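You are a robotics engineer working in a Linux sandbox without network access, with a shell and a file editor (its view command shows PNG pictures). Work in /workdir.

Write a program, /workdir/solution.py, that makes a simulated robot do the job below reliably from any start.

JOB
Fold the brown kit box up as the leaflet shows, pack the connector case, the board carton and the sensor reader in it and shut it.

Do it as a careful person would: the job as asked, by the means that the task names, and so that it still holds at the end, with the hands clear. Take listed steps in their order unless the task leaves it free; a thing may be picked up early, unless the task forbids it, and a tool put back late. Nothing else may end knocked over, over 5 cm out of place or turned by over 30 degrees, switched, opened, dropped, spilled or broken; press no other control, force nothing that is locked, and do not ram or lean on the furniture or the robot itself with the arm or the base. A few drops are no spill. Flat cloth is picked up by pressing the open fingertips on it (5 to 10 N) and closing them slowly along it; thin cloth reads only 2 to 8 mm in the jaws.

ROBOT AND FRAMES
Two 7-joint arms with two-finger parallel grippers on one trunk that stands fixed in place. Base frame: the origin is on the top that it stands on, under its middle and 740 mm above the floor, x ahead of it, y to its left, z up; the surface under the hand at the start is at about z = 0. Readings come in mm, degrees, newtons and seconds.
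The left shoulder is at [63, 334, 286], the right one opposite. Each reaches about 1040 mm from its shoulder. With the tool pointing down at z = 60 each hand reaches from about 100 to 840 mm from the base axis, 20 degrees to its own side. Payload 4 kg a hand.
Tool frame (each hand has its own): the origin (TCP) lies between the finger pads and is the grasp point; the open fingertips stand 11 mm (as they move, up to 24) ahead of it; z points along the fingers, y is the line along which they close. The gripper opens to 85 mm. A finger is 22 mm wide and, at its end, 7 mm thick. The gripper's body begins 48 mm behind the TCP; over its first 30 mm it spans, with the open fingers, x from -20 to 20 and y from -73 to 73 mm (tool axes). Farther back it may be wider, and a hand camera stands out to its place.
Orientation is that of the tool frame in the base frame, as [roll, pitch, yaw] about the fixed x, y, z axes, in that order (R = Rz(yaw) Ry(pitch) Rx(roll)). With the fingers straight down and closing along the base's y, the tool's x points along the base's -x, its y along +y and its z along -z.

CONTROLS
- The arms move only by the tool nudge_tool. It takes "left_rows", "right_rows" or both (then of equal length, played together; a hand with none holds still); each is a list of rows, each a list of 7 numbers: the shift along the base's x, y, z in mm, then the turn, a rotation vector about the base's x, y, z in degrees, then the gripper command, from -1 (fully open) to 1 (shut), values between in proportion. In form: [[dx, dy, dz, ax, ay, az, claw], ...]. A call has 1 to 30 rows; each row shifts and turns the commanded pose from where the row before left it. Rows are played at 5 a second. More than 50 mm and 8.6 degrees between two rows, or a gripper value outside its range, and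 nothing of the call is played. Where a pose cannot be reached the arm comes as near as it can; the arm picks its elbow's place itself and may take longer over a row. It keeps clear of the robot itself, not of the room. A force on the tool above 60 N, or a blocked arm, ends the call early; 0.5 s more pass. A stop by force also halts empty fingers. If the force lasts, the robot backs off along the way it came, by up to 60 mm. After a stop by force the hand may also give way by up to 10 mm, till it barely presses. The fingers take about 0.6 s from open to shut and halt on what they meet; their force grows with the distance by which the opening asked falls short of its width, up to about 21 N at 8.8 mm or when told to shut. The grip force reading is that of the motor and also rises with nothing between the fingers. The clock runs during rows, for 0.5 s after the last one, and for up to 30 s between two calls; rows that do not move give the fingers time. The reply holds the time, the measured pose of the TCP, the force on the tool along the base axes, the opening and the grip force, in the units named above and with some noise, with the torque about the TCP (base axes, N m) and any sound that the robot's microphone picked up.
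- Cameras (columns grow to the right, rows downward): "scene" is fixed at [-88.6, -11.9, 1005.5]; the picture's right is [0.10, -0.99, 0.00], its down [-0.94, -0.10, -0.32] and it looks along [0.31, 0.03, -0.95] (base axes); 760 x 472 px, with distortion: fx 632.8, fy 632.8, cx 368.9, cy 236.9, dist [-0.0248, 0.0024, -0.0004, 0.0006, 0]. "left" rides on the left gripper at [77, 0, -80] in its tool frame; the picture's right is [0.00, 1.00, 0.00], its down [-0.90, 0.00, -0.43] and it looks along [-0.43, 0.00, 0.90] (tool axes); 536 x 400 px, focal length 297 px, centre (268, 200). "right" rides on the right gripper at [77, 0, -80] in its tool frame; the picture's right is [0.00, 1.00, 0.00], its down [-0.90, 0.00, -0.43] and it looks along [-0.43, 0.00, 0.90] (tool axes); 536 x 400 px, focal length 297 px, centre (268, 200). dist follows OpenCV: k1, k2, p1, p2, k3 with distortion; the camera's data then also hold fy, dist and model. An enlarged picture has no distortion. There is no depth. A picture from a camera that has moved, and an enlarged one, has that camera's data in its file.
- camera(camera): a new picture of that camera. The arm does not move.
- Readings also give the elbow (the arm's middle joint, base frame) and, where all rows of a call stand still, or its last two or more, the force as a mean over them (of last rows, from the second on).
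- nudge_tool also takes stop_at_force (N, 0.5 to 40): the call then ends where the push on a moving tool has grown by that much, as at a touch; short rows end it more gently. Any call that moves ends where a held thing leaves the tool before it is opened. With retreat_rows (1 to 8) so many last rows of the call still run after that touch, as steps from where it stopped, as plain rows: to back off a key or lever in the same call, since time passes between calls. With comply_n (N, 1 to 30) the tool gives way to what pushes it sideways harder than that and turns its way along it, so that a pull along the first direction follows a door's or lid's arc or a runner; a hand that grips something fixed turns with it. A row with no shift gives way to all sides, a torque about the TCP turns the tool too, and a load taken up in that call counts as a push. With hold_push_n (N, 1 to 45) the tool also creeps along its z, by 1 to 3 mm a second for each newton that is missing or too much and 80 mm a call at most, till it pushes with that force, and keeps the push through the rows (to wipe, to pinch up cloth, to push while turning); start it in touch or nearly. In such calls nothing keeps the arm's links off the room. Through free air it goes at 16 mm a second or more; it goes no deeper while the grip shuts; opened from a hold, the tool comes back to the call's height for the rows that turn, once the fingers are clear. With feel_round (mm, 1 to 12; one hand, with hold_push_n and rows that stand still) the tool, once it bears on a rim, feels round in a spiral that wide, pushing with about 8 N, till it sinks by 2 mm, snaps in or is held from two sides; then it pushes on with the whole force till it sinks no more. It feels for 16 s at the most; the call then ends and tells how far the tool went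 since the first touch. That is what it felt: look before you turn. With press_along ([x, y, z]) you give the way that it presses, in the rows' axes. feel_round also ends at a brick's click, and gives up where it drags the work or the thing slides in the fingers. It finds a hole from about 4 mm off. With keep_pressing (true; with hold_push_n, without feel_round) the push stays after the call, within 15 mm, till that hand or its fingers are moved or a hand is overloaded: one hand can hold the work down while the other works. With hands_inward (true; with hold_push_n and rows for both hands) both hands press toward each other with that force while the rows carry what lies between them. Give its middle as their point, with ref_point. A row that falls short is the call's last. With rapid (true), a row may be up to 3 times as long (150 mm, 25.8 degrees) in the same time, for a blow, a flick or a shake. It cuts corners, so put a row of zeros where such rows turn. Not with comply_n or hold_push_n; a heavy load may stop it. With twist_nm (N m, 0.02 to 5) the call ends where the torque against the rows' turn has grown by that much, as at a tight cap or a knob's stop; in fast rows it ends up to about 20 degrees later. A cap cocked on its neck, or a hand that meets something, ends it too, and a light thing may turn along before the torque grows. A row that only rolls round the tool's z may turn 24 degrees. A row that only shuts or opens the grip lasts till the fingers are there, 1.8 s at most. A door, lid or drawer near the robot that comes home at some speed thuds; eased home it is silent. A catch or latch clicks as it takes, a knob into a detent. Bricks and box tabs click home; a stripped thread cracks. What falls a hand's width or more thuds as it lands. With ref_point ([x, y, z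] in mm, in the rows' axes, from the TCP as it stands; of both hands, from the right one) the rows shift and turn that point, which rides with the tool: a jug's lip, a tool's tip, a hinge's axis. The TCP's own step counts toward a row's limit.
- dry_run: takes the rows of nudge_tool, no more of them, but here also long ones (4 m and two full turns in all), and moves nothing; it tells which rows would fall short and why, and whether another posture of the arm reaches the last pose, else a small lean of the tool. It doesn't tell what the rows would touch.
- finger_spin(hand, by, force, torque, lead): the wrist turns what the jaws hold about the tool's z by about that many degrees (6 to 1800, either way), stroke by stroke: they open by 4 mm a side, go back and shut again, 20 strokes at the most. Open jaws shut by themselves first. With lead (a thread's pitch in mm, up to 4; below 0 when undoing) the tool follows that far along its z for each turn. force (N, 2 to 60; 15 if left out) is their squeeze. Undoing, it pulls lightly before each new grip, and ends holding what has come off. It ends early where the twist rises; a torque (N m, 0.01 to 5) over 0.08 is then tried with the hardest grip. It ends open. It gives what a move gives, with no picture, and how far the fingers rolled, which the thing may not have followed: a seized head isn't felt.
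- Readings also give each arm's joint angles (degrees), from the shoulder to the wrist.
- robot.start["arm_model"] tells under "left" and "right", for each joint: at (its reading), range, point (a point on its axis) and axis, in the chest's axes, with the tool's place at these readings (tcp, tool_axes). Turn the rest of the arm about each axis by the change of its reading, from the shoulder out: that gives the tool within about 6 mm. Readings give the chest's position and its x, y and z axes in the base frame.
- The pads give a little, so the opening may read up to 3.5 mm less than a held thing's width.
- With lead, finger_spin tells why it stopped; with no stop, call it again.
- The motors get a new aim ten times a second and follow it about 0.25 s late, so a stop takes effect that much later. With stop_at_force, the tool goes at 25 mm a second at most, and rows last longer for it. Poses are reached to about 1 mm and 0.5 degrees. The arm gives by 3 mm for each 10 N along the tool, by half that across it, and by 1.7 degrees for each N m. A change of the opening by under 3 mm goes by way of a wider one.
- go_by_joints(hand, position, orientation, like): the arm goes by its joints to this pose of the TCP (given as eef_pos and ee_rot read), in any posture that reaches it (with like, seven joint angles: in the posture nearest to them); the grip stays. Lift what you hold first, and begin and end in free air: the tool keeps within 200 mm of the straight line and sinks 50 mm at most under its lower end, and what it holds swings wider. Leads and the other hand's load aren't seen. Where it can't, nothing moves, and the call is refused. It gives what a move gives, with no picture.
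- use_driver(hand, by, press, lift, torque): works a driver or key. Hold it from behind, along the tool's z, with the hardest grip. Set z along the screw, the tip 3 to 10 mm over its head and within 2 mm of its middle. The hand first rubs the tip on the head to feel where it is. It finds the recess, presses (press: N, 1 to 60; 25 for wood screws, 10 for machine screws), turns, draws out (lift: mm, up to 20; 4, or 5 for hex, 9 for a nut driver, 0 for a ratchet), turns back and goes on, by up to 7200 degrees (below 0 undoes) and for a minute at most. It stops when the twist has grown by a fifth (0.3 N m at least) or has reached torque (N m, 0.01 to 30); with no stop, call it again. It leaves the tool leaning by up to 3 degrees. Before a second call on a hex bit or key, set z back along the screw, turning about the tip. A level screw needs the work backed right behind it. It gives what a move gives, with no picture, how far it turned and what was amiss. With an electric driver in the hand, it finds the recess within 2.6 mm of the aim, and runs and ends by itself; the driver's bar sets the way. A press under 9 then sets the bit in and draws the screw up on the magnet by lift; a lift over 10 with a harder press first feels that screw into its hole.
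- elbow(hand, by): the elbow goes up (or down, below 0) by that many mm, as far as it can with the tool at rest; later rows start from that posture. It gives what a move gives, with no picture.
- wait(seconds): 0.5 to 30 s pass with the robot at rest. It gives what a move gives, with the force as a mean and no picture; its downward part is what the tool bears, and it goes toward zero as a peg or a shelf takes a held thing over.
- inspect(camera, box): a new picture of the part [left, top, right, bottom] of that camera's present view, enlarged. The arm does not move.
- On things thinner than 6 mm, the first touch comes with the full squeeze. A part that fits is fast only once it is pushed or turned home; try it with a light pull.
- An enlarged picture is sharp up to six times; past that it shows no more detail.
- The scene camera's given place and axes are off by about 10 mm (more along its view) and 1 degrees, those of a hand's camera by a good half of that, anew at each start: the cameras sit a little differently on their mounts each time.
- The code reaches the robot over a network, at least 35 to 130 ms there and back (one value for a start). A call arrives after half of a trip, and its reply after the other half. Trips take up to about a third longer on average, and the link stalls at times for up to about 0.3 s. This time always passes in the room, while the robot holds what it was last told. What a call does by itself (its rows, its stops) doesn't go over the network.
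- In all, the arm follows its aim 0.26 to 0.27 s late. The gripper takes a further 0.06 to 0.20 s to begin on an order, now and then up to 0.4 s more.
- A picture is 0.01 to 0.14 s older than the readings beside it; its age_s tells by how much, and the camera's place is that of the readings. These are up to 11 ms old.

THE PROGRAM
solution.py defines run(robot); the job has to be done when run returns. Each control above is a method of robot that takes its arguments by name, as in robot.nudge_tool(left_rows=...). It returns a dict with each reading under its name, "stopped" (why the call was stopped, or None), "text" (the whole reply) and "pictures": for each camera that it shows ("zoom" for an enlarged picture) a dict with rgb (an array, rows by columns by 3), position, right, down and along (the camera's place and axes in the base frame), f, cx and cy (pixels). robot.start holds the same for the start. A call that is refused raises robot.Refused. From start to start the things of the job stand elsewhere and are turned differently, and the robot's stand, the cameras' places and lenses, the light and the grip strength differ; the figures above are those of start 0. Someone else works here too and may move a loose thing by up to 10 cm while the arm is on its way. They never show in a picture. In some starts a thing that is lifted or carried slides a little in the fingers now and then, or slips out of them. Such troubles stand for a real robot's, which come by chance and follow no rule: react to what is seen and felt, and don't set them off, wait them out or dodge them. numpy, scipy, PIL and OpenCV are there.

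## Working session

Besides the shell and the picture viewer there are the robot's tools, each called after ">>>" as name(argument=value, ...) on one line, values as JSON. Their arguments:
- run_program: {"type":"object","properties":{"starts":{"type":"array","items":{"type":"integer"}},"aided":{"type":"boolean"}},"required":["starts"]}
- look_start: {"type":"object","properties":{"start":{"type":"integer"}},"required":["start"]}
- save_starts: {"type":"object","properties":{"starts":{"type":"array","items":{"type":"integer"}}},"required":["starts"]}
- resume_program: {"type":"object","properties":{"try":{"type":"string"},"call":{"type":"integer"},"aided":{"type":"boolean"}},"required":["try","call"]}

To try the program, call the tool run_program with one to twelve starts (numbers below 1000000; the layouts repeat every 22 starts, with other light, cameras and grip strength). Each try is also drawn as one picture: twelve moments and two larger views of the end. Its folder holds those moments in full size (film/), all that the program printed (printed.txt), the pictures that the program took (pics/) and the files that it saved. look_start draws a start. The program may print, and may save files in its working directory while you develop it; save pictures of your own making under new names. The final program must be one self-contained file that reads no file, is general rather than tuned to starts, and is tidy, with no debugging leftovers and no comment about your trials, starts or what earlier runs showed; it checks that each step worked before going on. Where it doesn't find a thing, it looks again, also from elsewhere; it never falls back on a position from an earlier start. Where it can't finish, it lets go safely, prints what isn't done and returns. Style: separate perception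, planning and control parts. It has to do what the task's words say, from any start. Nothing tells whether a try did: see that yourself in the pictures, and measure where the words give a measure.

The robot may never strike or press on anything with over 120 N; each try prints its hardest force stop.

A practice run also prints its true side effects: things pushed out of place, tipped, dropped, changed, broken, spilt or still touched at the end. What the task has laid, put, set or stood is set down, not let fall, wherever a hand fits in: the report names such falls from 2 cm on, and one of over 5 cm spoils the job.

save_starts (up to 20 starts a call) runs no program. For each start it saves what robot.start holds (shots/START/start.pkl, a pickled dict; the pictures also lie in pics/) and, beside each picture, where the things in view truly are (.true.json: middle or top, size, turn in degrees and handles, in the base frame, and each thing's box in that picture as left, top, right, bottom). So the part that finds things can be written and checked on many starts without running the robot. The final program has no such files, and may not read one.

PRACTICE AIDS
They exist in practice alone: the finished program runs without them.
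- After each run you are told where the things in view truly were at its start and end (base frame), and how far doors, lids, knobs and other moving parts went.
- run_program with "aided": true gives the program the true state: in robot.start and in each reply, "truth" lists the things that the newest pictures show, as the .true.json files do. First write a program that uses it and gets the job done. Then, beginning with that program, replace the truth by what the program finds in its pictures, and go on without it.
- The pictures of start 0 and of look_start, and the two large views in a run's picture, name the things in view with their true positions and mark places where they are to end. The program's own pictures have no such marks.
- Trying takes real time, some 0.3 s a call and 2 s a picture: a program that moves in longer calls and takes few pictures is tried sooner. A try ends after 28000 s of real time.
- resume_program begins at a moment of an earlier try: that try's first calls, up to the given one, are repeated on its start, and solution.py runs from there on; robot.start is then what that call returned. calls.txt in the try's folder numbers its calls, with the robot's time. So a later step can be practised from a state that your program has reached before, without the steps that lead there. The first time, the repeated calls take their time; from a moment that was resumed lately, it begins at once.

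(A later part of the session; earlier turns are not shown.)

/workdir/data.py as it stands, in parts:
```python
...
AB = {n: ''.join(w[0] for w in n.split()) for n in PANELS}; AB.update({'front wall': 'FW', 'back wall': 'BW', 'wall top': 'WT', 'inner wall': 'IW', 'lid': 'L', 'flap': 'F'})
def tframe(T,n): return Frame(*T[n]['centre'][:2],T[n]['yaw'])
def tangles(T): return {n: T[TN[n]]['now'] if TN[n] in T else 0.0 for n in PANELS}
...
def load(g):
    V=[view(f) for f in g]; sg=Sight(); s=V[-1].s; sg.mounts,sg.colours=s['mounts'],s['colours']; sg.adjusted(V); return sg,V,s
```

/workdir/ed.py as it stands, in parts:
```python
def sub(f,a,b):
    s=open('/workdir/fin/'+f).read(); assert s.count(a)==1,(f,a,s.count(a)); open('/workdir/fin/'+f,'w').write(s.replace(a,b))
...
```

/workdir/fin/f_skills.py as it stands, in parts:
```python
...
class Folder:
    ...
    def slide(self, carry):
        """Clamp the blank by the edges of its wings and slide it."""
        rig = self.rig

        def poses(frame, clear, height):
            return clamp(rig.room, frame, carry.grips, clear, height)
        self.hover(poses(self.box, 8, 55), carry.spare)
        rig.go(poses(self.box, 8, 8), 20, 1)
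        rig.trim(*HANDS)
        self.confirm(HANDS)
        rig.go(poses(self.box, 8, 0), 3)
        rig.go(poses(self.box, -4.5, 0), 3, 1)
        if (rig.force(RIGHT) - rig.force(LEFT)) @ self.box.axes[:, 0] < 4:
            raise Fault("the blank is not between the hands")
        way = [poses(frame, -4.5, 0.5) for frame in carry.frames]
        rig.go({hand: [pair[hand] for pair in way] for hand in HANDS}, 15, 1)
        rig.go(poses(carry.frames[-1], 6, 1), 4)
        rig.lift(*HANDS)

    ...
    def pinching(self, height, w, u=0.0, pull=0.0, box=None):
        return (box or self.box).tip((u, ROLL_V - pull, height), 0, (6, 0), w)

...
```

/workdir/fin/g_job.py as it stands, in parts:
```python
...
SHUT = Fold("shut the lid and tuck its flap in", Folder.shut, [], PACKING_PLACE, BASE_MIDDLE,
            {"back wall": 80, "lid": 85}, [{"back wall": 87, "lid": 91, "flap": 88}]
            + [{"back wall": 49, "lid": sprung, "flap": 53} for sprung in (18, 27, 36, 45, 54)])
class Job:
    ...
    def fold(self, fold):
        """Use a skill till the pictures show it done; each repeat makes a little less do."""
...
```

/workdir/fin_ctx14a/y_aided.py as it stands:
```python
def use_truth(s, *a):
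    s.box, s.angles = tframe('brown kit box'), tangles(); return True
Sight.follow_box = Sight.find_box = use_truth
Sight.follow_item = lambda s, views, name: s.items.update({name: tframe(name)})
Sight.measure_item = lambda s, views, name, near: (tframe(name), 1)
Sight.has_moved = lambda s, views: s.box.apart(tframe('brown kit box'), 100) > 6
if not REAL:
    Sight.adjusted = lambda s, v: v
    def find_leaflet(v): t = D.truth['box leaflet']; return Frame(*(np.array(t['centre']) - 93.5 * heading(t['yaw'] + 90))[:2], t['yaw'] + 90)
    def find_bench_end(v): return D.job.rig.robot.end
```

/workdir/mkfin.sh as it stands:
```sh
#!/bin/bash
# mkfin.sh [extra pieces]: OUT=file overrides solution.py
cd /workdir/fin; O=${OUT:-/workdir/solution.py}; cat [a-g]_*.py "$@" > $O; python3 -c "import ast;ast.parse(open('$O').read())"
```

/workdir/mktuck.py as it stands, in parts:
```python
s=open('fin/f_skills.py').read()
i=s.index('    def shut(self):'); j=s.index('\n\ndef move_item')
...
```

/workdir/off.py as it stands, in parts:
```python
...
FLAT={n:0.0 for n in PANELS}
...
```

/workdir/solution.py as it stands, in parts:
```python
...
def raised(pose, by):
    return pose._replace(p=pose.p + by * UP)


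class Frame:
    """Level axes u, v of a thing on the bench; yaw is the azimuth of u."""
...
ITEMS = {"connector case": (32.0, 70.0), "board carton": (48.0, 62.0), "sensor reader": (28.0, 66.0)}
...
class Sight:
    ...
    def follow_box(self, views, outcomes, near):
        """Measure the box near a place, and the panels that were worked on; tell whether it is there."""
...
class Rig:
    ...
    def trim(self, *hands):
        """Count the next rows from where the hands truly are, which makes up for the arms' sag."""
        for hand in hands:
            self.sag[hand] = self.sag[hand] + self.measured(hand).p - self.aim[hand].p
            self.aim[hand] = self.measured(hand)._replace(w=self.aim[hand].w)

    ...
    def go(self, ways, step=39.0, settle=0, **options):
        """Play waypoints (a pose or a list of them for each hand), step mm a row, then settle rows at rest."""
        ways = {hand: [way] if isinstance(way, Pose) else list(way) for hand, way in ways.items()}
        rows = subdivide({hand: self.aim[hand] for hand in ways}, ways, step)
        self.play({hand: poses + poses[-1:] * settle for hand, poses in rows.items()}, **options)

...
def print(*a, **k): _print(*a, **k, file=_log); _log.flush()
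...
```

```bash
cd /workdir; cat > /tmp/e.py <<'E'
import sys; sys.path.insert(0,'/workdir')
from ed import *
sub('f_skills.py','''        rig = self.rig
        rig.go({RIGHT: self.pinching(56, 0, -12, -4)}, 20, 3)
        rig.trim(RIGHT)
        rig.go({RIGHT: self.pinching(27, 0, -12, -4)}, 4, 2)
        rig.go({RIGHT: self.pinching(75, 0, -12, -4)}, 15)
''','''        rig, above = self.rig, self.pinching(56, 0, -12, -3)
        rig.go({RIGHT: above}, 20, 3)
        rig.trim(RIGHT)
        rig.go({RIGHT: raised(above, -27)}, 4, 2)
        rig.go({RIGHT: raised(above, 20)}, 15)
''')
sub('g_job.py','[{"back wall": 87, "lid": 91, "flap": 88}]','[{"back wall": 87, "lid": 93, "flap": 86}]')
E
python3 /tmp/e.py; ./mkfin.sh; cat data.py | head -20; cat > t_look2.py <<'E'
import os; os.environ['OMP_NUM_THREADS']='1'; os.environ['OPENBLAS_NUM_THREADS']='1'
from data import *
from multiprocessing import Pool
J={}; exec(open('solution.py').read(),J)
FOLDS={(f.skill.__name__+''.join(' '+a for a in f.arguments)):f for f in [*J['wall_folds'](),*J['lid_folds'](),J['SHUT']]}
def one(run):
    angles=dict(FLAT); out=[run]; G_=[]; last=None; n=0
    for f in sorted(glob.glob(f'runs/{run}/shot*.pkl')):
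        d=pickle.load(open(f,'rb'))
        if not d['site'].startswith('look'): continue
        if last==d['n']-1: G_[-1].append(f)
        else: G_.append([f])
        last=d['n']
    for g in G_:
        sg,V,s=load(g); T=s['truth']; tb=tframe(T,'brown kit box'); ta=tangles(T); sg.angles=dict(angles)
        sg.box=Frame(*s['box']); sg.items={n:tframe(T,n) for n in ITEMS}; fold=FOLDS.get(s['tag'])
        if not fold: continue
        ok=sg.follow_box(V,fold.outcomes,sg.box); angles=dict(sg.angles); n+=1
        bad=['%s %d/%d'%(AB[k],angles[k],ta[k]) for k in fold.least if abs(angles[k]-ta[k])>6]
        if bad or not ok: out.append('| %s %s %s'%(s['tag'],'' if ok else 'LOST',' '.join(bad)))
    return out+['n%d'%n]
if __name__=='__main__':
    for r in Pool(2).map(one,sys.argv[1:],1): print(*r)
E
time timeout 560 python3 t_look2.py $(ls runs | grep ^073_)
```

```text
"""groups of shots with truth"""
from off import *
TN = {n: 'brown kit box ' + n.replace('far', 'right').replace('near', 'left').replace('wing', 'lid wing').replace('flap', 'lid flap') for n in PANELS}
AB = {n: ''.join(w[0] for w in n.split()) for n in PANELS}; AB.update({'front wall': 'FW', 'back wall': 'BW', 'wall top': 'WT', 'inner wall': 'IW', 'lid': 'L', 'flap': 'F'})
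def tframe(T,n): return Frame(*T[n]['centre'][:2],T[n]['yaw'])
def tangles(T): return {n: T[TN[n]]['now'] if TN[n] in T else 0.0 for n in PANELS}
def groups(run, site):
    out=[]; last=None
    for f in sorted(glob.glob(f'runs/{run}/shot*.pkl')):
        d=pickle.load(open(f,'rb'))
        if d['site'].startswith(site):
            if last==d['n']-1: out[-1].append(f)
            else: out.append([f])
            last=d['n']
    return out
def load(g):
    V=[view(f) for f in g]; sg=Sight(); s=V[-1].s; sg.mounts,sg.colours=s['mounts'],s['colours']; sg.adjusted(V); return sg,V,s
073_start1 n15
073_start10 n14
073_start11 | back_wall  BW 45/38 n14
073_start12 n14
073_start13 n14
073_start14 n14
073_start15 n14
073_start18 n14
073_start19 n14
073_start20 n14
073_start21 n14
073_start8 | back_wall  BW 47/35 n14
real	1m15.074s
user	2m22.395s
sys	0m0.646s
```

```bash
cd /workdir && ./mkfin.sh && awk 'length>120' solution.py | head && wc -l solution.py fin/*.py && cat mkfin.sh && cat dry.sh
```

```text
  1976 solution.py
   177 fin/a_geom.py
   508 fin/b_see.py
   253 fin/c_arm.py
   234 fin/d_plan.py
   164 fin/e_rig.py
   394 fin/f_skills.py
   246 fin/g_job.py
    93 fin/x_dev.py
    10 fin/y_aided.py
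    21 fin/y_log.py
  4076 total
#!/bin/bash
# mkfin.sh [extra pieces]: OUT=file overrides solution.py
cd /workdir/fin; O=${OUT:-/workdir/solution.py}; cat [a-g]_*.py "$@" > $O; python3 -c "import ast;ast.parse(open('$O').read())"
#!/bin/bash
cd /workdir; OUT=/tmp/dry.py ./mkfin.sh x_dev.py y_aided.py || exit; export OMP_NUM_THREADS=1 OPENBLAS_NUM_THREADS=1
A=("$@"); H=$(( (${#A[@]}+1)/2 ))
python3 fake.py "${A[@]:0:$H}" > /tmp/a.txt 2>&1 & python3 fake.py "${A[@]:$H}" > /tmp/b.txt 2>&1; wait
cat /tmp/a.txt /tmp/b.txt | grep -v " do:1" | sed 's/^ *//; s/ Not done.*//; s/The box is.*/OK/; s/\.0 / /; s/move left/L/; s/move right/R/; s/Trying again: //; s/ real.*//' | uniq | paste -sd';' | sed 's/;=====/\n==/g' | cut -c1-${W:-600}
```

```bash
cd /workdir && diff -r fin_ctx14a fin -x __pycache__ | head -200
```

```text
diff -r -x __pycache__ fin_ctx14a/b_see.py fin/b_see.py
232a233,236
> def worth(fit):
>     return fit.found * fit.support
> 
> 
450c454
<         return self.follow_box(views, outcomes, max(fits, key=lambda fit: fit.found * fit.support).frame)
---
>         return self.follow_box(views, outcomes, max(fits, key=worth).frame)
455,456c459,461
<         fit = max((fit_box(views, self.mounts, near, angles, (14, 8, 4, 3)) for angles in guesses),
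<                   key=lambda fit: fit.found * fit.support)
---
>         fits = [fit_box(views, self.mounts, near, angles, (14, 8, 4, 3)) for angles in guesses]
>         fit = max(fits, key=worth)
>         likely = [angles for angles, each in zip(guesses, fits) if worth(each) >= 0.8 * worth(fit)]
458c463
<         angles = fit_angles(views, fit.frame, guesses, worked)
---
>         angles = fit_angles(views, fit.frame, likely, worked)
diff -r -x __pycache__ fin_ctx14a/f_skills.py fin/f_skills.py
21a22,24
> # the lid's angle, and the v, z and tilt of the fingertip that bends the flap in meanwhile
> TUCK = [(53, -43, 97, -20), (56, -42, 86, -20), (60, -41, 76, -20), (65, -40, 66, -18), (71, -39.5, 55, -15),
>         (77, -41, 46, -12)]
237d239
<         rig.lift(LEFT)
239a242,251
>         self.level_front()
>         rig.lift(LEFT)
> 
>     def level_front(self):
>         """Press the roll's inner edge right down, so that the lid can shut flush."""
>         rig, above = self.rig, self.pinching(56, 0, -12, -3)
>         rig.go({RIGHT: above}, 20, 3)
>         rig.trim(RIGHT)
>         rig.go({RIGHT: raised(above, -27)}, 4, 2)
>         rig.go({RIGHT: raised(above, 20)}, 15)
333,334c345,346
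<         for a, z, tilt in ((53, 97, -20), (56, 86, -20), (60, 76, -20), (65, 66, -18), (71, 55, -15), (77, 45, -12)):
<             rig.go({RIGHT: edge(-43, z, tilt), LEFT: fork(a, 0.5)}, 4)
---
>         for a, *place in TUCK:
>             rig.go({RIGHT: edge(*place), LEFT: fork(a, 0.5)}, 4)
337a350,351
>         if rig.force(LEFT)[2] > 12:
>             raise Fault("the flap caught on the front wall")
diff -r -x __pycache__ fin_ctx14a/g_job.py fin/g_job.py
28c28
<     rolled, *sprung = (dict(zip(ROOF, angles)) for angles in ((89, 80, 99), (51, 57, 33), (36, 1, 1), (60, 27, 16)))
---
>     rolled, *sprung = (dict(zip(ROOF, angles)) for angles in ((89, 90, 89), (51, 57, 33), (36, 1, 1), (60, 27, 16)))
43,44c43,44
<             {"back wall": 80, "lid": 85},
<             [{"back wall": 87, "lid": 91, "flap": 88}, {"back wall": 45, "lid": 35, "flap": 55}])
---
>             {"back wall": 80, "lid": 85}, [{"back wall": 87, "lid": 93, "flap": 86}]
>             + [{"back wall": 49, "lid": sprung, "flap": 53} for sprung in (18, 27, 36, 45, 54)])
```

```bash
cd /workdir && LAMP=12 W=400 ./dry.sh 7 18 5 13; ./mkfin.sh; rm -rf fin_ctx14b; cp -r fin fin_ctx14b
```

```text
===== 7;L -90 20 0 48.0 0 z18 n4 239 339 > 322 355;L 90 0 0 32.0 0 z18 n4 320 218 > 322 278;R 90 -14 0 28.0 15 z18 n4 242 -243 > 316 -212;R 0 9 0 66.0 15 z18 n4 316 -212 > 325 -245;lamp ear far front  ear:1471 12 row9/10;L 90 0 0 32.0 0 z58 n7 322 278 > 198 -49;L -90 0 0 48.0 0 z58 n7 322 355 > 274 -49;lampJ pick_and_place attempt:1794 10;R 0 9 0 66.0 15 z58 n4 325 -245 > 232 -46;lampJ shut shut:1
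== 18;L -90 27 0 32.0 0 z18 n4 254 303 > 240 285;R 0 9 0 66.0 15 z18 n4 286 -95 > 325 -245;lampJ pick_and_place attempt:1794 9;L -90 0 0 48.0 0 z18 n4 348 370 > 322 355;lamp slide slide:1403 10 row22/33;lamp ear far front  ear:1471 12 row9/10;L -90 14 0 32.0 0 z88 n7 240 285 > 198 -49;L -90 0 0 48.0 0 z58 n7 322 355 > 274 -49;lampJ pick_and_place attempt:1794 10;R 0 9 0 66.0 15 z58 n4 325 -245 > 2
== 5;! go attempt:1794 -5.5 r-lamp | 26 lj7;lamp go attempt:1794 -6 row1/4;L 90 0 0 48.0 0 z18 n4 285 93 > 322 278;L 180 20 0 70.0 0 z33 n5 64 165 > 322 355;L -90 0 0 32.0 0 z58 n7 322 355 > 198 -49;L 90 0 0 48.0 0 z58 n7 322 278 > 274 -49;R 0 0 0 66.0 15 z58 n4 311 -263 > 232 -46;OK;END #445 t789
== 13;L 90 0 0 48.0 0 z18 n4 308 235 > 322 278;R 90 27 0 28.0 80 z18 n4 199 -285 > 245 -245;L -90 0 0 32.0 0 z33 n4 306 97 > 322 355;R 90 9 0 28.0 15 z18 n4 245 -245 > 325 -245;L -90 0 0 32.0 0 z58 n7 322 355 > 198 -49;L 90 0 0 48.0 0 z58 n7 322 278 > 274 -49;R 0 0 0 66.0 15 z58 n4 325 -245 > 232 -46;OK;END #468 t824
```

```bash
cd /workdir && cat fin/f_skills.py fin/g_job.py
```

```text
Hold = namedtuple("Hold", "at cam lean")  # where a hand presses the card down, in the box's axes
Crease = namedtuple("Crease", "hand along cam lean radii angle hold")  # along: at the lift and at the end of the bend
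Ear = namedtuple("Ear", "hand cam bias hold")

CREASES = {  # card keeps little more than half of a bend, so each is bent far past its place
    "far side": Crease(RIGHT, (-20, -40), 180, (2, 0), (0.76, 0.76), 164, Hold((-40, 20), 180, (-6, 12))),
    "near side": Crease(RIGHT, (32, 42), 0, (0, 0), (0.76, 0.76), 164, Hold((40, 10), 0, (14, 12))),
    "far wing": Crease(LEFT, (160, 160), 180, (0, 8), (0.76, 1.2), 166, Hold((-45, 115), 0, (-8, -8))),
    "near wing": Crease(LEFT, (-160, -160), 180, (0, -8), (0.76, 1.2), 166, Hold((45, 140), -45, (15, 0))),
    "flap": Crease(LEFT, (-20, -20), 90, (8, 0), (0.76, 0.76), 112, Hold((-30, 110), -45, (0, -10)))}
ON_INNER_WALL = Hold((50, -120), -45, (15, 0))
EARS = {"far front ear": Ear(RIGHT, -45, 0, Hold((0, 120), 135, (8, 8))),
        "near front ear": Ear(LEFT, -135, 0, ON_INNER_WALL),
        "near back ear": Ear(LEFT, -25, -8, ON_INNER_WALL),
        "far back ear": Ear(LEFT, 45, 0, ON_INNER_WALL)}
ON_BASE = Hold((-3, 20), 90, (10, 31))
ROOF = {"front wall": 90, "wall top": 80, "inner wall": 12}  # with the inner wall lying level on the ears
ROLL_V = -53.5  # the middle of the rolled front wall
ON_ROLL = Hold((-56, ROLL_V), 90, (-15, 22))
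# the lid's angle, and the v, z and tilt of the fingertip that bends the flap in meanwhile
TUCK = [(53, -43, 97, -20), (56, -42, 86, -20), (60, -41, 76, -20), (65, -40, 66, -18), (71, -39.5, 55, -15),
        (77, -41, 46, -12)]


class Folder:
    """The hands' work on the box as it was last seen; confirm(hands) raises a Fault if it has moved since."""

    def __init__(self, rig, box, angles, confirm):
        self.rig, self.box, self.angles, self.confirm = rig, box, angles, confirm

    def holding(self, hold, height):
        return self.box.tip((*hold.at, height), hold.cam, hold.lean)

    def hover(self, poses, spare=0.0):
        self.rig.fly(poses, spare)
        self.confirm(list(poses))

    def engage(self, hand, hold, way, force, spare=0.0):
        """Bring a hand down its way of three poses, and the other one onto the card, which it then presses down."""
        rig, holder = self.rig, other(hand)
        self.hover({holder: self.holding(hold, 55), hand: way[0]}, spare)
        rig.go({holder: self.holding(hold, 9), hand: way[1]}, 20, 1)
        rig.trim(*HANDS)
        if rig.force(holder)[2] > 6:
            raise Fault("the holding hand came down on something")
        self.confirm(HANDS)
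        rig.go({holder: self.holding(hold, 3 - force / 2.3), hand: way[2]}, 5, 1)
        rig.press(holder, force)

    def slide(self, carry):
        """Clamp the blank by the edges of its wings and slide it."""
        rig = self.rig

        def poses(frame, clear, height):
            return clamp(rig.room, frame, carry.grips, clear, height)
        self.hover(poses(self.box, 8, 55), carry.spare)
        rig.go(poses(self.box, 8, 8), 20, 1)
        rig.trim(*HANDS)
        self.confirm(HANDS)
        rig.go(poses(self.box, 8, 0), 3)
        rig.go(poses(self.box, -4.5, 0), 3, 1)
        if (rig.force(RIGHT) - rig.force(LEFT)) @ self.box.axes[:, 0] < 4:
            raise Fault("the blank is not between the hands")
        way = [poses(frame, -4.5, 0.5) for frame in carry.frames]
        rig.go({hand: [pair[hand] for pair in way] for hand in HANDS}, 15, 1)
        rig.go(poses(carry.frames[-1], 6, 1), 4)
        rig.lift(*HANDS)

    def crease(self, name):
        """Lift a panel by pushing on its free edge, and bend it over."""
        rig, box, panel, how = self.rig, self.box, PANELS[name], CREASES[name]
        out, across, hand = heading(panel.out), heading(panel.out + 90), how.hand
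        outline = np.array(panel.outline)
        hinge = panel.hinge @ out[:2]
        length, width = (outline @ out[:2]).max() - hinge, np.ptp(outline @ across[:2])
        shift, preload, sink = 0.0, 6.0, 1.5

        def finger(reach, height, along=how.along[0]):
            point = out * (hinge + shift + reach + PAD_HALF_WIDTH) + across * along + UP * height
            return box.tip(point, how.cam, how.lean)

        def over(a):
            radius = length * np.interp(a, (125, 160), how.radii)
            return finger(polar(radius, a)[0] + polar(CREASE_Z, a)[1],
                          polar(min(radius, length), a)[1] + CREASE_Z - polar(CREASE_Z, a)[0],
                          np.interp(a, (60, 100), how.along))
        self.engage(hand, how.hold, [finger(length + 7, z) for z in (55, 6, -1)], 30)
        if self.angles[name] < 12:
            reach = length - 4
            for _ in range(4):
                rig.go({hand: finger(reach, -sink)}, 4, 1)
                missing = 4.0 * width / length - rig.force(hand) @ box.axes @ out
                if missing < 1.5:
                    break
                reach -= np.clip(missing / 1.8, 1, 4)
                sink += np.clip(rig.measured(hand).p[2] - finger(reach, 0).p[2], 0, 2)
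            else:
                raise Fault("the finger met no edge")
            preload = (rig.measured(hand).p - rig.aim[hand].p) @ box.axes @ out
            shift = reach + preload - length + 0.5
            lift = [finger(polar(length, a)[0] - preload, 1 - sink + polar(0.9 * length, a)[1])
                    for a in range(5, 30, 5)]
            back = [finger(length + 2, polar(0.9 * length, 25)[1] - 6), finger(length + 3, 0.5 - sink / 2)]
            rig.go({hand: lift + back}, 6)
        low = polar(length, 8)[1] + sink / 2
        rig.go({hand: [finger(polar(length, a)[0] - preload * np.interp(a, (8, 60), (0.95, 0.2)),
                              polar(length, a)[1] - low) for a in (8, 13, 20, 28, 36, 44, 52, 60)]}, 6)
        if self.angles[name] < 45 and rig.force(hand) @ box.axes @ out < 0.8:
            raise Fault("the edge slipped off the finger")
        rig.go({hand: [over(a) for a in np.linspace(70, how.angle, 7)]}, 6)
        for _ in range(3):
            high = rig.measured(hand).p[2] - over(how.angle).p[2]
            if name == "flap" or high < 1 or rig.force(hand)[2] > 35:  # the flap's spring is to hold the lid shut
                break
            rig.go({hand: raised(rig.aim[hand], -min(1.3 * high, 7))}, 4)
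        rig.go({hand: [rig.aim[hand]] * 4 + [over(a) for a in np.linspace(how.angle, 65, 6)[1:]]}, 12)
        rig.lift(*HANDS)

    def ear(self, name):
        """Sweep an ear round its upright hinge, low down and leaning away from it."""
        rig, how = self.rig, EARS[name]
        s, t, R = SIDES[name.split()[0]], ENDS[name.split()[1]], tool_axes(how.cam)

        def finger(a, height=5.0, off=0.0):
            cos, sin = polar(1.0, a)
            along, normal = np.array([-s * sin, t * cos, 0]), np.array([s * cos, t * sin, 0])
            support = PAD_HALF_WIDTH * abs(normal @ R[:, 0]) + PAD_THICKNESS * abs(normal @ R[:, 1])
            point = ([s * 78, t * SIDE_V, height] + np.interp(a, (0, 90), (35, 31)) * along
                     + (CREASE_Z + support + off) * normal)
            return self.box.tip(point, how.cam, (np.interp(a, (-10, 15), (0, 7)) * normal + how.bias * along)[:2])
        first = np.clip(self.angles[name] + 4, -55, -35)
        self.engage(how.hand, how.hold, [finger(first, z, 9) for z in (55, 9, 5)], 22, 20)
        rig.go({how.hand: [finger(a) for a in np.linspace(first, 70, 9)]}, 9)
        rig.go({how.hand: [finger(a) for a in np.linspace(70, 155 if t > 0 else 164, 8)[1:]]}, 8, 3, stop_at_force=15)
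        rig.go({how.hand: [finger(130), finger(95), finger(65), finger(65, 58)]}, 18)
        rig.lift(other(how.hand))

    def stand(self, name):
        """Push a side that has sunk back upright."""
        s = SIDES[name.split()[0]]

        def finger(u, height):
            return self.box.tip((s * u, 25, height), s * 45)
        self.engage(LEFT, ON_INNER_WALL, [finger(106, 58), finger(106, 33), finger(100, 33)], 22)
        self.rig.go({LEFT: finger(86.5, 33)}, 4, 1)
        self.rig.go({LEFT: [finger(100, 33), finger(100, 58)]}, 20)
        self.rig.lift(RIGHT)

    def astride(self, v, z, w=42.0, u=24.0):
        """The fingers across the front wall, with the inner pad's end at v, z; high up they need less lean."""
        lean = min(np.interp(v, (-130, -60), (16, 6)), np.interp(z, (50, 80), (16, 10)))
        return self.box.tip((u, v - w / 2, z), 0, (lean, 0), w)

    def raise_front(self):
        """Lift the front panels by their side edge, push them upright, and bend the inner wall over the ears."""
        rig = self.rig

        def beside(a, off, z=0.0):
            reach, height = polar(68, a)
            return self.box.tip((71.2 + PAD_HALF_WIDTH + off, -BASE_V - reach, height + z), 0)

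        def wall(a):
            reach, height = polar(82, a)
            return self.astride(-BASE_V - reach - np.interp(a, (20, 90), (4, 8)), height - 14)

        def roof(a):
            reach, height = polar(33, a)
            return self.astride(-BASE_V + reach - polar(8, a)[1], 42.5 + height)
        behind = [self.astride(-BASE_V - 92, z) for z in (80, 14)]
        if self.angles["front wall"] < 20:
            self.engage(RIGHT, ON_BASE, [beside(0, 8, 55), beside(0, 8, 6), beside(0, 6, -1)], 40, 50)
            rig.go({RIGHT: beside(0, -6, -1)}, 4, 1)
            rig.go({RIGHT: [beside(a, -6, -1) for a in (*range(5, 45, 5), 50, 60, 70, 80)]}, 8)
            if rig.force(RIGHT) @ self.box.axes[:, 0] < 2.5:
                raise Fault("the edge slipped off the finger")
            rig.go({RIGHT: [beside(70, -4), beside(60, 10)]}, 15)
            rig.go({RIGHT: [beside(60, 10, 20)] + behind}, 25, 1)
            rig.trim(RIGHT)
        else:
            self.engage(RIGHT, ON_BASE, behind + behind[1:], 40, 50)
        rig.go({RIGHT: [wall(a) for a in range(20, 91, 10)]}, 10)
        rig.go({RIGHT: [roof(a) for a in range(75, -1, -15)]}, 6)

    def regain_front(self):
        """Draw front panels that are already creased back over the ears."""
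        way = []
        for t in np.linspace(0, 1, 7):
            angles = {name: angle + t * max(ROOF.get(name, 0) - angle, 0) for name, angle in self.angles.items()}
            R, shift = placements(Frame(0, 0, 0), angles)["inner wall"]
            way.append(self.astride(*(R @ [0, -129, 0] + shift)[1:]))
        self.engage(RIGHT, ON_BASE, [raised(way[0], z) for z in (40, 16, 8)], 40, 50)
        self.rig.go({RIGHT: way}, 5, stop_at_force=18)

    def squeeze_front(self):
        """Lead the inner wall down with the inner fingertip, while the outer finger backs the front wall."""
        rig = self.rig

        def backing(w, z, u):
            return self.astride(w - BASE_V - 4, z, w, u)
        rig.go({RIGHT: self.astride(-25, 31)}, 5, 1, stop_at_force=18)
        # The pad would stick to the card and curl up, did it not also slide along the wall.
        for way in ([backing(29, 29, 24), backing(29, 24, 14)], backing(25.5, 16, 0), backing(22, 9, -12)):
            rig.go({RIGHT: way}, 5, 1, stop_at_force=22)
        rig.go({RIGHT: backing(16, 11, -12)}, 4)
        for pull in (5, 8, 11):  # the fingers alone are too weak to draw the tabs over the floor
            rig.go({RIGHT: [self.pinching(14, 0, -12, pull / 2), self.pinching(16, 0, -12, pull)]}, 2, 1)
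            rig.go({RIGHT: self.pinching(13, 0, -12)}, 3, 1)
            if rig.measured(RIGHT).w < 12:
                break

    def latch_front(self):
        """Push the pinched inner wall down till its tabs click; if need be again, and with the other hand too."""
        rig = self.rig
        rig.go({RIGHT: self.pinching(-2, 0, -12)}, 3, 1)
        if "click" not in rig.sounds:
            rig.go({RIGHT: self.pinching(5, 14, -12)}, 4, 2)
            rig.go({RIGHT: [self.pinching(12, 14, 40), self.pinching(12, 0, 40)]}, 6, 3)
            rig.go({RIGHT: self.pinching(-3, 0, 40)}, 3, 1)
        if "click" not in rig.sounds:
            rig.go({LEFT: [self.holding(ON_BASE, 58), self.holding(ON_ROLL, 58), self.holding(ON_ROLL, 44)]}, 20)
            rig.go({LEFT: self.holding(ON_ROLL, 26)}, 3, 2)

    def roll_front(self):
        """Roll the inner wall in over the ears, and push its tabs into their slots."""
        rig = self.rig
        rig.sounds.clear()
        if self.angles["front wall"] > 82:
            self.engage(RIGHT, ON_BASE, [self.pinching(z, 35, -12) for z in (60, 50, 50)], 40, 50)
            rig.go({RIGHT: [self.pinching(13, 35, -12), self.pinching(13, 0, -12)]}, 5, 3, stop_at_force=18)
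        else:
            (self.raise_front if self.angles["wall top"] < 25 else self.regain_front)()
            self.squeeze_front()
        if 6 < rig.measured(RIGHT).w < 12:
            self.latch_front()
        along = self.box.local(rig.aim[RIGHT].p)[0]
        rig.go({RIGHT: [self.pinching(9, 0, along), self.astride(-19, 9, 50, along)]}, 3, 3)
        rig.lift(RIGHT, by=70)
        if "click" not in rig.sounds:
            raise Fault("the tabs did not click home")
        self.level_front()
        rig.lift(LEFT)

    def level_front(self):
        """Press the roll's inner edge right down, so that the lid can shut flush."""
        rig, above = self.rig, self.pinching(56, 0, -12, -3)
        rig.go({RIGHT: above}, 20, 3)
        rig.trim(RIGHT)
        rig.go({RIGHT: raised(above, -27)}, 4, 2)
        rig.go({RIGHT: raised(above, 20)}, 15)

    def pinching(self, height, w, u=0.0, pull=0.0, box=None):
        return (box or self.box).tip((u, ROLL_V - pull, height), 0, (6, 0), w)

    def drag(self, goal):
        """Pinch the rolled front wall and draw the box to the goal."""
        rig = self.rig
        rig.fly({LEFT: RESTS[LEFT]})
        self.hover({RIGHT: self.pinching(58, 26)}, 30)
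        rig.go({RIGHT: self.pinching(22, 26)}, 12, 1)
        rig.trim(RIGHT)
        rig.go({RIGHT: self.pinching(22, 0)}, 5, 3)
        if rig.measured(RIGHT).w < 4:
            raise Fault("the front wall is not in the fingers")
        rig.go({RIGHT: self.pinching(22, 0, box=goal)}, 12, 1)
        rig.go({RIGHT: self.pinching(22, 26, box=goal)}, 5, 3)
        rig.lift(RIGHT)

    def back_wall(self):
        """Raise the lid by a wing, then push it from behind till the back wall stands against the ears."""
        rig, box, hinge = self.rig, self.box, np.array([0, BASE_V, CREASE_Z])

        def on_wing(a, w, height=9.0):
            pose, R = tip_pose((LID_U, 158, height), tool_axes(90, (0, 27)), w), turn([a, 0, 0])
            return box.place(Pose(hinge + R @ (pose.p - hinge), R @ pose.R, w))

        def behind(a):
            lean = np.interp(a, (30, 90), (8, 0)), np.interp(a, (30, 120), (0, 8))
            if a <= 90:
                v, z = polar(143.6, a)
                v, z = v + 1.5 - np.interp(a, (70, 90), (35, 0)) * np.tan(np.radians(lean[1])), max(z - 35, 12)
            else:
                v, z = np.add(polar(68, a), polar(1.5, a - 90)) + [0, 40.5]
< truncated lines 285-339 >
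...40, 46)] + [fork(52)]}, 8, 1)
        if rig.force(LEFT)[2] > 6:
            raise Fault("a wing caught on a side")
        rig.go({RIGHT: raised(rig.aim[RIGHT], 14)}, 5)
        rig.go({RIGHT: [edge(-64, 60), edge(-64, 113), edge(-43, 113), edge(-43, 104)]}, 20, 1)
        rig.trim(RIGHT)
        for a, *place in TUCK:
            rig.go({RIGHT: edge(*place), LEFT: fork(a, 0.5)}, 4)
        rig.go({LEFT: fork(80)}, 3)
        rig.go({RIGHT: edge(-53, 46, -12)}, 3)
        rig.go({LEFT: fork(87)}, 3, 1)
        if rig.force(LEFT)[2] > 12:
            raise Fault("the flap caught on the front wall")
        rig.go({RIGHT: [edge(-53, 65, -12), edge(-36, 65, -25)]}, 15)
        rig.go({RIGHT: edge(-36, 44, -25)}, 5, 1)
        rig.lift(LEFT, by=50)
        rig.go({RIGHT: [edge(-36, 53, -25), edge(-36, 90, -25)]}, 20)


def move_item(rig, grip, stages):
    """From just above the first stage, pick an item up and set it down, by touch, at the last."""
    hand, wide, tight = grip.hand, approach_opening(grip), grip.width - 12

    def carry(way):
        rig.go({hand: [holding(grip, stage, tight) for stage in way]}, 20, 1, carrying=True)
        if rig.measured(hand).w < grip.width - 7:
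            raise Fault("the item slipped out")
        rig.trim(hand)

    def set_down():
        """Lower the item, a little to either side if it bears on a neighbour's edge; tell how high it stays."""
        goal = holding(grip, stages[-1], tight)
        high = rig.lower(hand, goal)
        for aside in (-5, 5, -10, 10):
            if abs(high - ITEM_HEIGHT - 2) < 4:
                beside = goal._replace(p=goal.p + aside * stages[-1].frame.axes[:, 0])
                rig.go({hand: [raised(rig.aim[hand], 5), raised(beside, high + 5)]}, 5, 1, carrying=True)
                high = rig.lower(hand, beside)
        return high
    rig.trim(hand)
    rig.go({hand: holding(grip, stages[0], wide)}, 8, 1, stop_at_force=12)
    rig.go({hand: holding(grip, stages[0], tight)}, settle=3)
    if abs(rig.measured(hand).w - grip.width + 1.5) > 4.5:
        raise Fault("the item is not in the fingers")
    try:
        carry(stages[1:-1])
        if set_down() > ITEM_HEIGHT + 6:
            carry(stages[-2:0:-1])
            raise Fault("the item came down on a wall")
    except Fault:
        if rig.measured(hand).w > grip.width - 7:
            on_bench = holding(grip, stages[0]._replace(z=0.0), tight)
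            rig.lower(hand, raised(rig.aim[hand], on_bench.p[2] - rig.aim[hand].p[2]))
        raise
    rig.go({hand: rig.aim[hand]._replace(w=grip.width + 5)}, settle=3)
    rig.lift(hand, by=60)


# --------------------------------------------------------------------------
# The job
# --------------------------------------------------------------------------

OPEN_AIR = {LEFT: ((240, 170, 290), (400, 700, 400)), RIGHT: ((240, -120, 290), (290, 60, 400))}  # from, to
SURVEY_PLACES = [((250, 170), (250, -110)), ((260, 300), (260, -10)), ((220, 90), (220, -200))]  # of the two hands
SURVEY_TURNS = [((180, 180), 8), ((-90, 90), 0), ((0, 0), 0)]  # the camera side of each hand, and their lean
BASE_MIDDLE, LID_MIDDLE = (0, 0, 0), (0, 120, 0)

# least: the angles that show it done; outcomes: how the card may stand after it; hidden: no picture can show all of it
Fold = namedtuple("Fold", "what skill arguments place target least outcomes hidden", defaults=[False])


def wall_folds():
    for side in SIDES:
        name = f"{side} side"
        yield Fold(f"fold up the {name}", Folder.crease, [name], FOLDING_PLACE, BASE_MIDDLE, {name: 82},
                   [{name: 87, f"{side} front ear": -39, f"{side} back ear": -39}])
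    for name in EARS:
        yield Fold(f"fold in the {name}", Folder.ear, [name], FOLDING_PLACE, BASE_MIDDLE, {name: 73},
                   [{name: 82, PANELS[name].parent: 80}])
    for side in SIDES:
        name = f"{side} side"
        yield Fold(f"stand the {name} upright", Folder.stand, [name], FOLDING_PLACE, BASE_MIDDLE, {name: 83},
                   [{name: 87}])
    rolled, *sprung = (dict(zip(ROOF, angles)) for angles in ((89, 90, 89), (51, 57, 33), (36, 1, 1), (60, 27, 16)))
    held = {f"{side} {part}": 89 for side in SIDES for part in ("side", "front ear")}
    yield Fold("roll the front wall over the ears", Folder.roll_front, [], FOLDING_PLACE, BASE_MIDDLE,
               {"front wall": 83}, [{**rolled, **held}] + sprung, hidden=True)


def lid_folds():
    for name, least, rest in (("far wing", 84, 88), ("flap", 38, 55), ("near wing", 84, 88)):
        yield Fold(f"fold the lid's {name}", Folder.crease, [name], PACKING_PLACE, LID_MIDDLE, {name: least},
                   [{name: rest}])
    yield Fold("raise the back wall", Folder.back_wall, [], PACKING_PLACE, BASE_MIDDLE, {"back wall": 28},
               [{"back wall": 41, "lid": 0}])


SHUT = Fold("shut the lid and tuck its flap in", Folder.shut, [], PACKING_PLACE, BASE_MIDDLE,
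            {"back wall": 80, "lid": 85}, [{"back wall": 87, "lid": 93, "flap": 86}]
            + [{"back wall": 49, "lid": sprung, "flap": 53} for sprung in (18, 27, 36, 45, 54)])


class Job:
    def __init__(self, robot):
        self.room, self.sight = Room(robot.start), Sight()
        self.rig = Rig(robot, self.room)
        self.failed_grips, self.alarms = [], 0

    def stages(self):
        """What there is to do, in its order."""
        def folding(folds):
            return [(fold.what, functools.partial(self.fold, fold)) for fold in folds]
        return ([("find the things", self.begin), ("make room for the folding", self.line_up)]
                + folding(wall_folds()) + folding(lid_folds())
                + [(f"pack the {name}", functools.partial(self.pack, name)) for name in ITEMS] + folding([SHUT]))

    def attempt(self, motion, *arguments):
        """Tell whether a motion went as planned; if not, the hands are let free."""
        try:
            motion(*arguments)
        except Fault as fault:
            print("A motion failed:", fault)
            self.rig.withdraw()
            return False
        return True

    # Looking

    def views(self, hands):
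        return self.sight.adjusted([self.rig.view(hand) for hand in hands])

    def begin(self):
        self.attempt(self.rig.go, {hand: pose._replace(p=np.clip(pose.p, *OPEN_AIR[hand]))
                                   for hand, pose in self.rig.aim.items()})
        views = self.survey()
        leaflet = find_leaflet(views)
        self.room.leaflet = Frame(*leaflet.world((-3, 0, 0))[:2], leaflet.yaw)
        self.room.bench_end = find_bench_end(views) or self.room.bench_end

    def survey(self, outcomes=()):
        """Look over the bench from above, and from other places too till everything is found."""
        rig, sight, views = self.rig, self.sight, []
        missing = ["box"]
        for places in SURVEY_PLACES:
            for cams, lean in SURVEY_TURNS:
                poses = {hand: Pose(np.array([*place, 290.0]), tool_axes(cam, (lean, 0)), FULL_OPENING)
                         for hand, place, cam in zip(HANDS, places, cams)}
                self.attempt(rig.fly, poses, 0, 260)
                views += [rig.view(hand) for hand in HANDS]
            if sight.find_box(sight.adjusted(views), outcomes):
                self.room.box = Shape(sight.box, sight.angles).points
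                missing = sight.follow_items(views)
                if not missing:
                    return views
        raise Fault(f"not found: {', '.join(missing)}")

    def look(self, box, target, outcomes=()):
        """Look with both hands at a point of the box, which should be in that frame; search for what is not seen."""
        rig, sight = self.rig, self.sight
        self.room.box = np.vstack([Shape(box, angles).points for angles in sight.guesses(outcomes)])
        self.attempt(rig.fly, {hand: lookout(self.room, hand, rig.aim[hand], box.world(target)) for hand in HANDS})
        views = self.views(HANDS)
        if not sight.follow_box(views, outcomes, box) or sight.follow_items(views):
            self.survey(outcomes)
        self.room.box = Shape(sight.box, sight.angles).points

    def confirm(self, hands):
        """A glance from close by; shadows can mislead it, so it may stop a fold only twice."""
        if self.alarms < 2 and self.sight.has_moved(self.views(hands)):
            self.alarms += 1
            raise Fault("the box is not where it was")

    def folder(self):
        return Folder(self.rig, self.sight.box, self.sight.angles, self.confirm)

    # The items

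    def obstacles(self, name):
        sight = self.sight
        return np.vstack([box_spheres(sight.box, sight.angles)]
                         + [item_spheres(each, frame) for each, frame in sight.items.items() if each != name])

    def pick_and_place(self, name, grip, stages):
        """Take a last look at an item from just above it, move it, and see where it has come to lie."""
        rig, sight, start = self.rig, self.sight, stages[0].frame
        rig.go({grip.hand: raised(holding(grip, stages[0], approach_opening(grip)), 24)}, 25, 1, stop_at_force=12)
        seen, likeness = sight.measure_item(self.views([grip.hand]), name, start.centre)
        if likeness < (0.33 if grip.shift else 0.48) or not alike(seen, start, 10, 10):
            raise Fault(f"the {name} is not where it was")
        seen = Frame(*seen.centre[:2], start.yaw + wrap(seen.yaw - start.yaw, 180))
        move_item(rig, grip, [stage._replace(frame=seen) for stage in stages[:2]] + stages[2:])
        sight.items[name] = stages[-1].frame
        sight.follow_item(self.views([grip.hand]), name)
        if sight.items[name] is None:
            raise Fault(f"the {name} is not where it was put")

    def carry(self, name, goals, hands, cams, shifts=CENTRED):
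        """Try to move an item to one of the goals; tell whether there was a way."""
        sight = self.sight
        start = Stage(sight.items[name], sight.floor(sight.items[name].centre))
        for _ in range(8):
            options = grip_options(self.room, name, start, goals, hands, cams, shifts, self.failed_grips)
            plan = plan_move(self.room, name, start, options, sight.box, self.obstacles(name))
            if plan is None:
                break
            grip, stages = plan
            above, idle = raised(holding(grip, start, approach_opening(grip)), 70), other(grip.hand)
            if not self.attempt(self.rig.fly, {grip.hand: above, idle: RESTS[idle]}, grip.spare):
                self.failed_grips.append(grip)
                continue
            if not self.attempt(self.pick_and_place, name, grip, stages):
                self.failed_grips.append(grip)
                sight.items[name] = None
                self.survey()
            return True
        return False

    def draw_out(self, name):
        """Take an item out of a corner by whatever part of it can be reached."""
        places = [Stage(place, 0.0) for place in free_nearby(name, self.sight.items[name], self.obstacles(name))]
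        return self.carry(name, places, HANDS, BY_SIDES + BY_ENDS, ANYWHERE)

    def park(self, name, way=(), own_side=False):
        frame = self.sight.items[name]
        hands = [nearer_hand(frame)] if own_side else HANDS
        free = free_parking(self.room, name, FOLDING_PLACE, way, self.obstacles(name))
        places = [Stage(place, 0.0) for place in free
                  if nearer_hand(place) in hands and not alike(place, frame, 15, 15)]
        return self.carry(name, places, hands, BY_SIDES + BY_ENDS)

    def line_up(self):
        """While the blank is flat, lay the items where they are easy to pack from, the farthest first."""
        sight = self.sight
        for name in 2 * sorted(ITEMS, key=lambda name: -np.linalg.norm(sight.items[name].centre)):
            if not any(alike(sight.items[name], place, 30, 90) for place in PARKING[:3]):
                self.park(name, [sight.box] + plan_carry(self.room, sight.box, FOLDING_PLACE).frames, own_side=True)

    def clear(self, way=()):
        """Move the items that lie where the blank or the fingers have to go."""
        for _ in range(8):
            hindering = [name for name, frame in self.sight.items.items() if name not in self.sight.packed()
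                         and any(spare_room(FOLDING_PLACE, way, p) < 6 for p in item_points(name, frame, 0, 6)[::3])]
            if not hindering:
                return
            if not (any(self.park(name, way) for name in hindering) or any(map(self.draw_out, hindering))):
                break
        raise Fault("an item is in the way")

    def pack(self, name):
        sight = self.sight
        for _ in range(8):
            if name in sight.packed():
                return
            self.bring(PACKING_PLACE)
            goal, cams = slot(sight.box, name, sight.packed())
            if not (self.carry(name, [goal], HANDS, cams) or self.park(name) or self.draw_out(name)):
                raise Fault(f"the {name} is out of reach")
            self.look(sight.box, BASE_MIDDLE)
        if name not in sight.packed():
            raise Fault(f"the {name} is not in the box")

    # The box

    def bring(self, place):
        """Slide the box to a working place: by its wings while they are flat, later by its front wall."""
        sight = self.sight
        for _ in range(5):
            if sight.box.apart(place, 100) < 14:
                return
            if sight.angles["front wall"] > 83:
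                moved = self.attempt(self.folder().drag, place)
            else:
                self.clear([sight.box] + plan_carry(self.room, sight.box, place).frames)
                moved = self.attempt(self.folder().slide, plan_carry(self.room, sight.box, place))
            self.look(place if moved else sight.box, (0, 45, 0))
        raise Fault("the box cannot be brought to where both hands reach it")

    def fold(self, fold):
        """Use a skill till the pictures show it done; each repeat makes a little less do."""
        sight, self.alarms = self.sight, 0
        for leeway in (0, 2, 4, 6, 8):
            self.bring(fold.place)
            self.clear()
            felt_right = self.attempt(fold.skill, self.folder(), *fold.arguments)
            self.look(sight.box, fold.target, fold.outcomes)
            looks_right = all(sight.angles[name] >= least - leeway for name, least in fold.least.items())
            if looks_right and (felt_right or not fold.hidden or leeway > 2):
                return
        raise Fault("the card does not stay where it should")


def run(robot):
    job = Job(robot)
    stages = job.stages()
    for k, (_, stage) in enumerate(stages):
        try:
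            stage()
        except (Fault, ValueError) as fault:
            job.rig.withdraw()
            print(f"Stopped: {fault}. Not done: {'; '.join(what for what, _ in stages[k:])}.")
            return
    print("The box is folded, packed and shut.")
```

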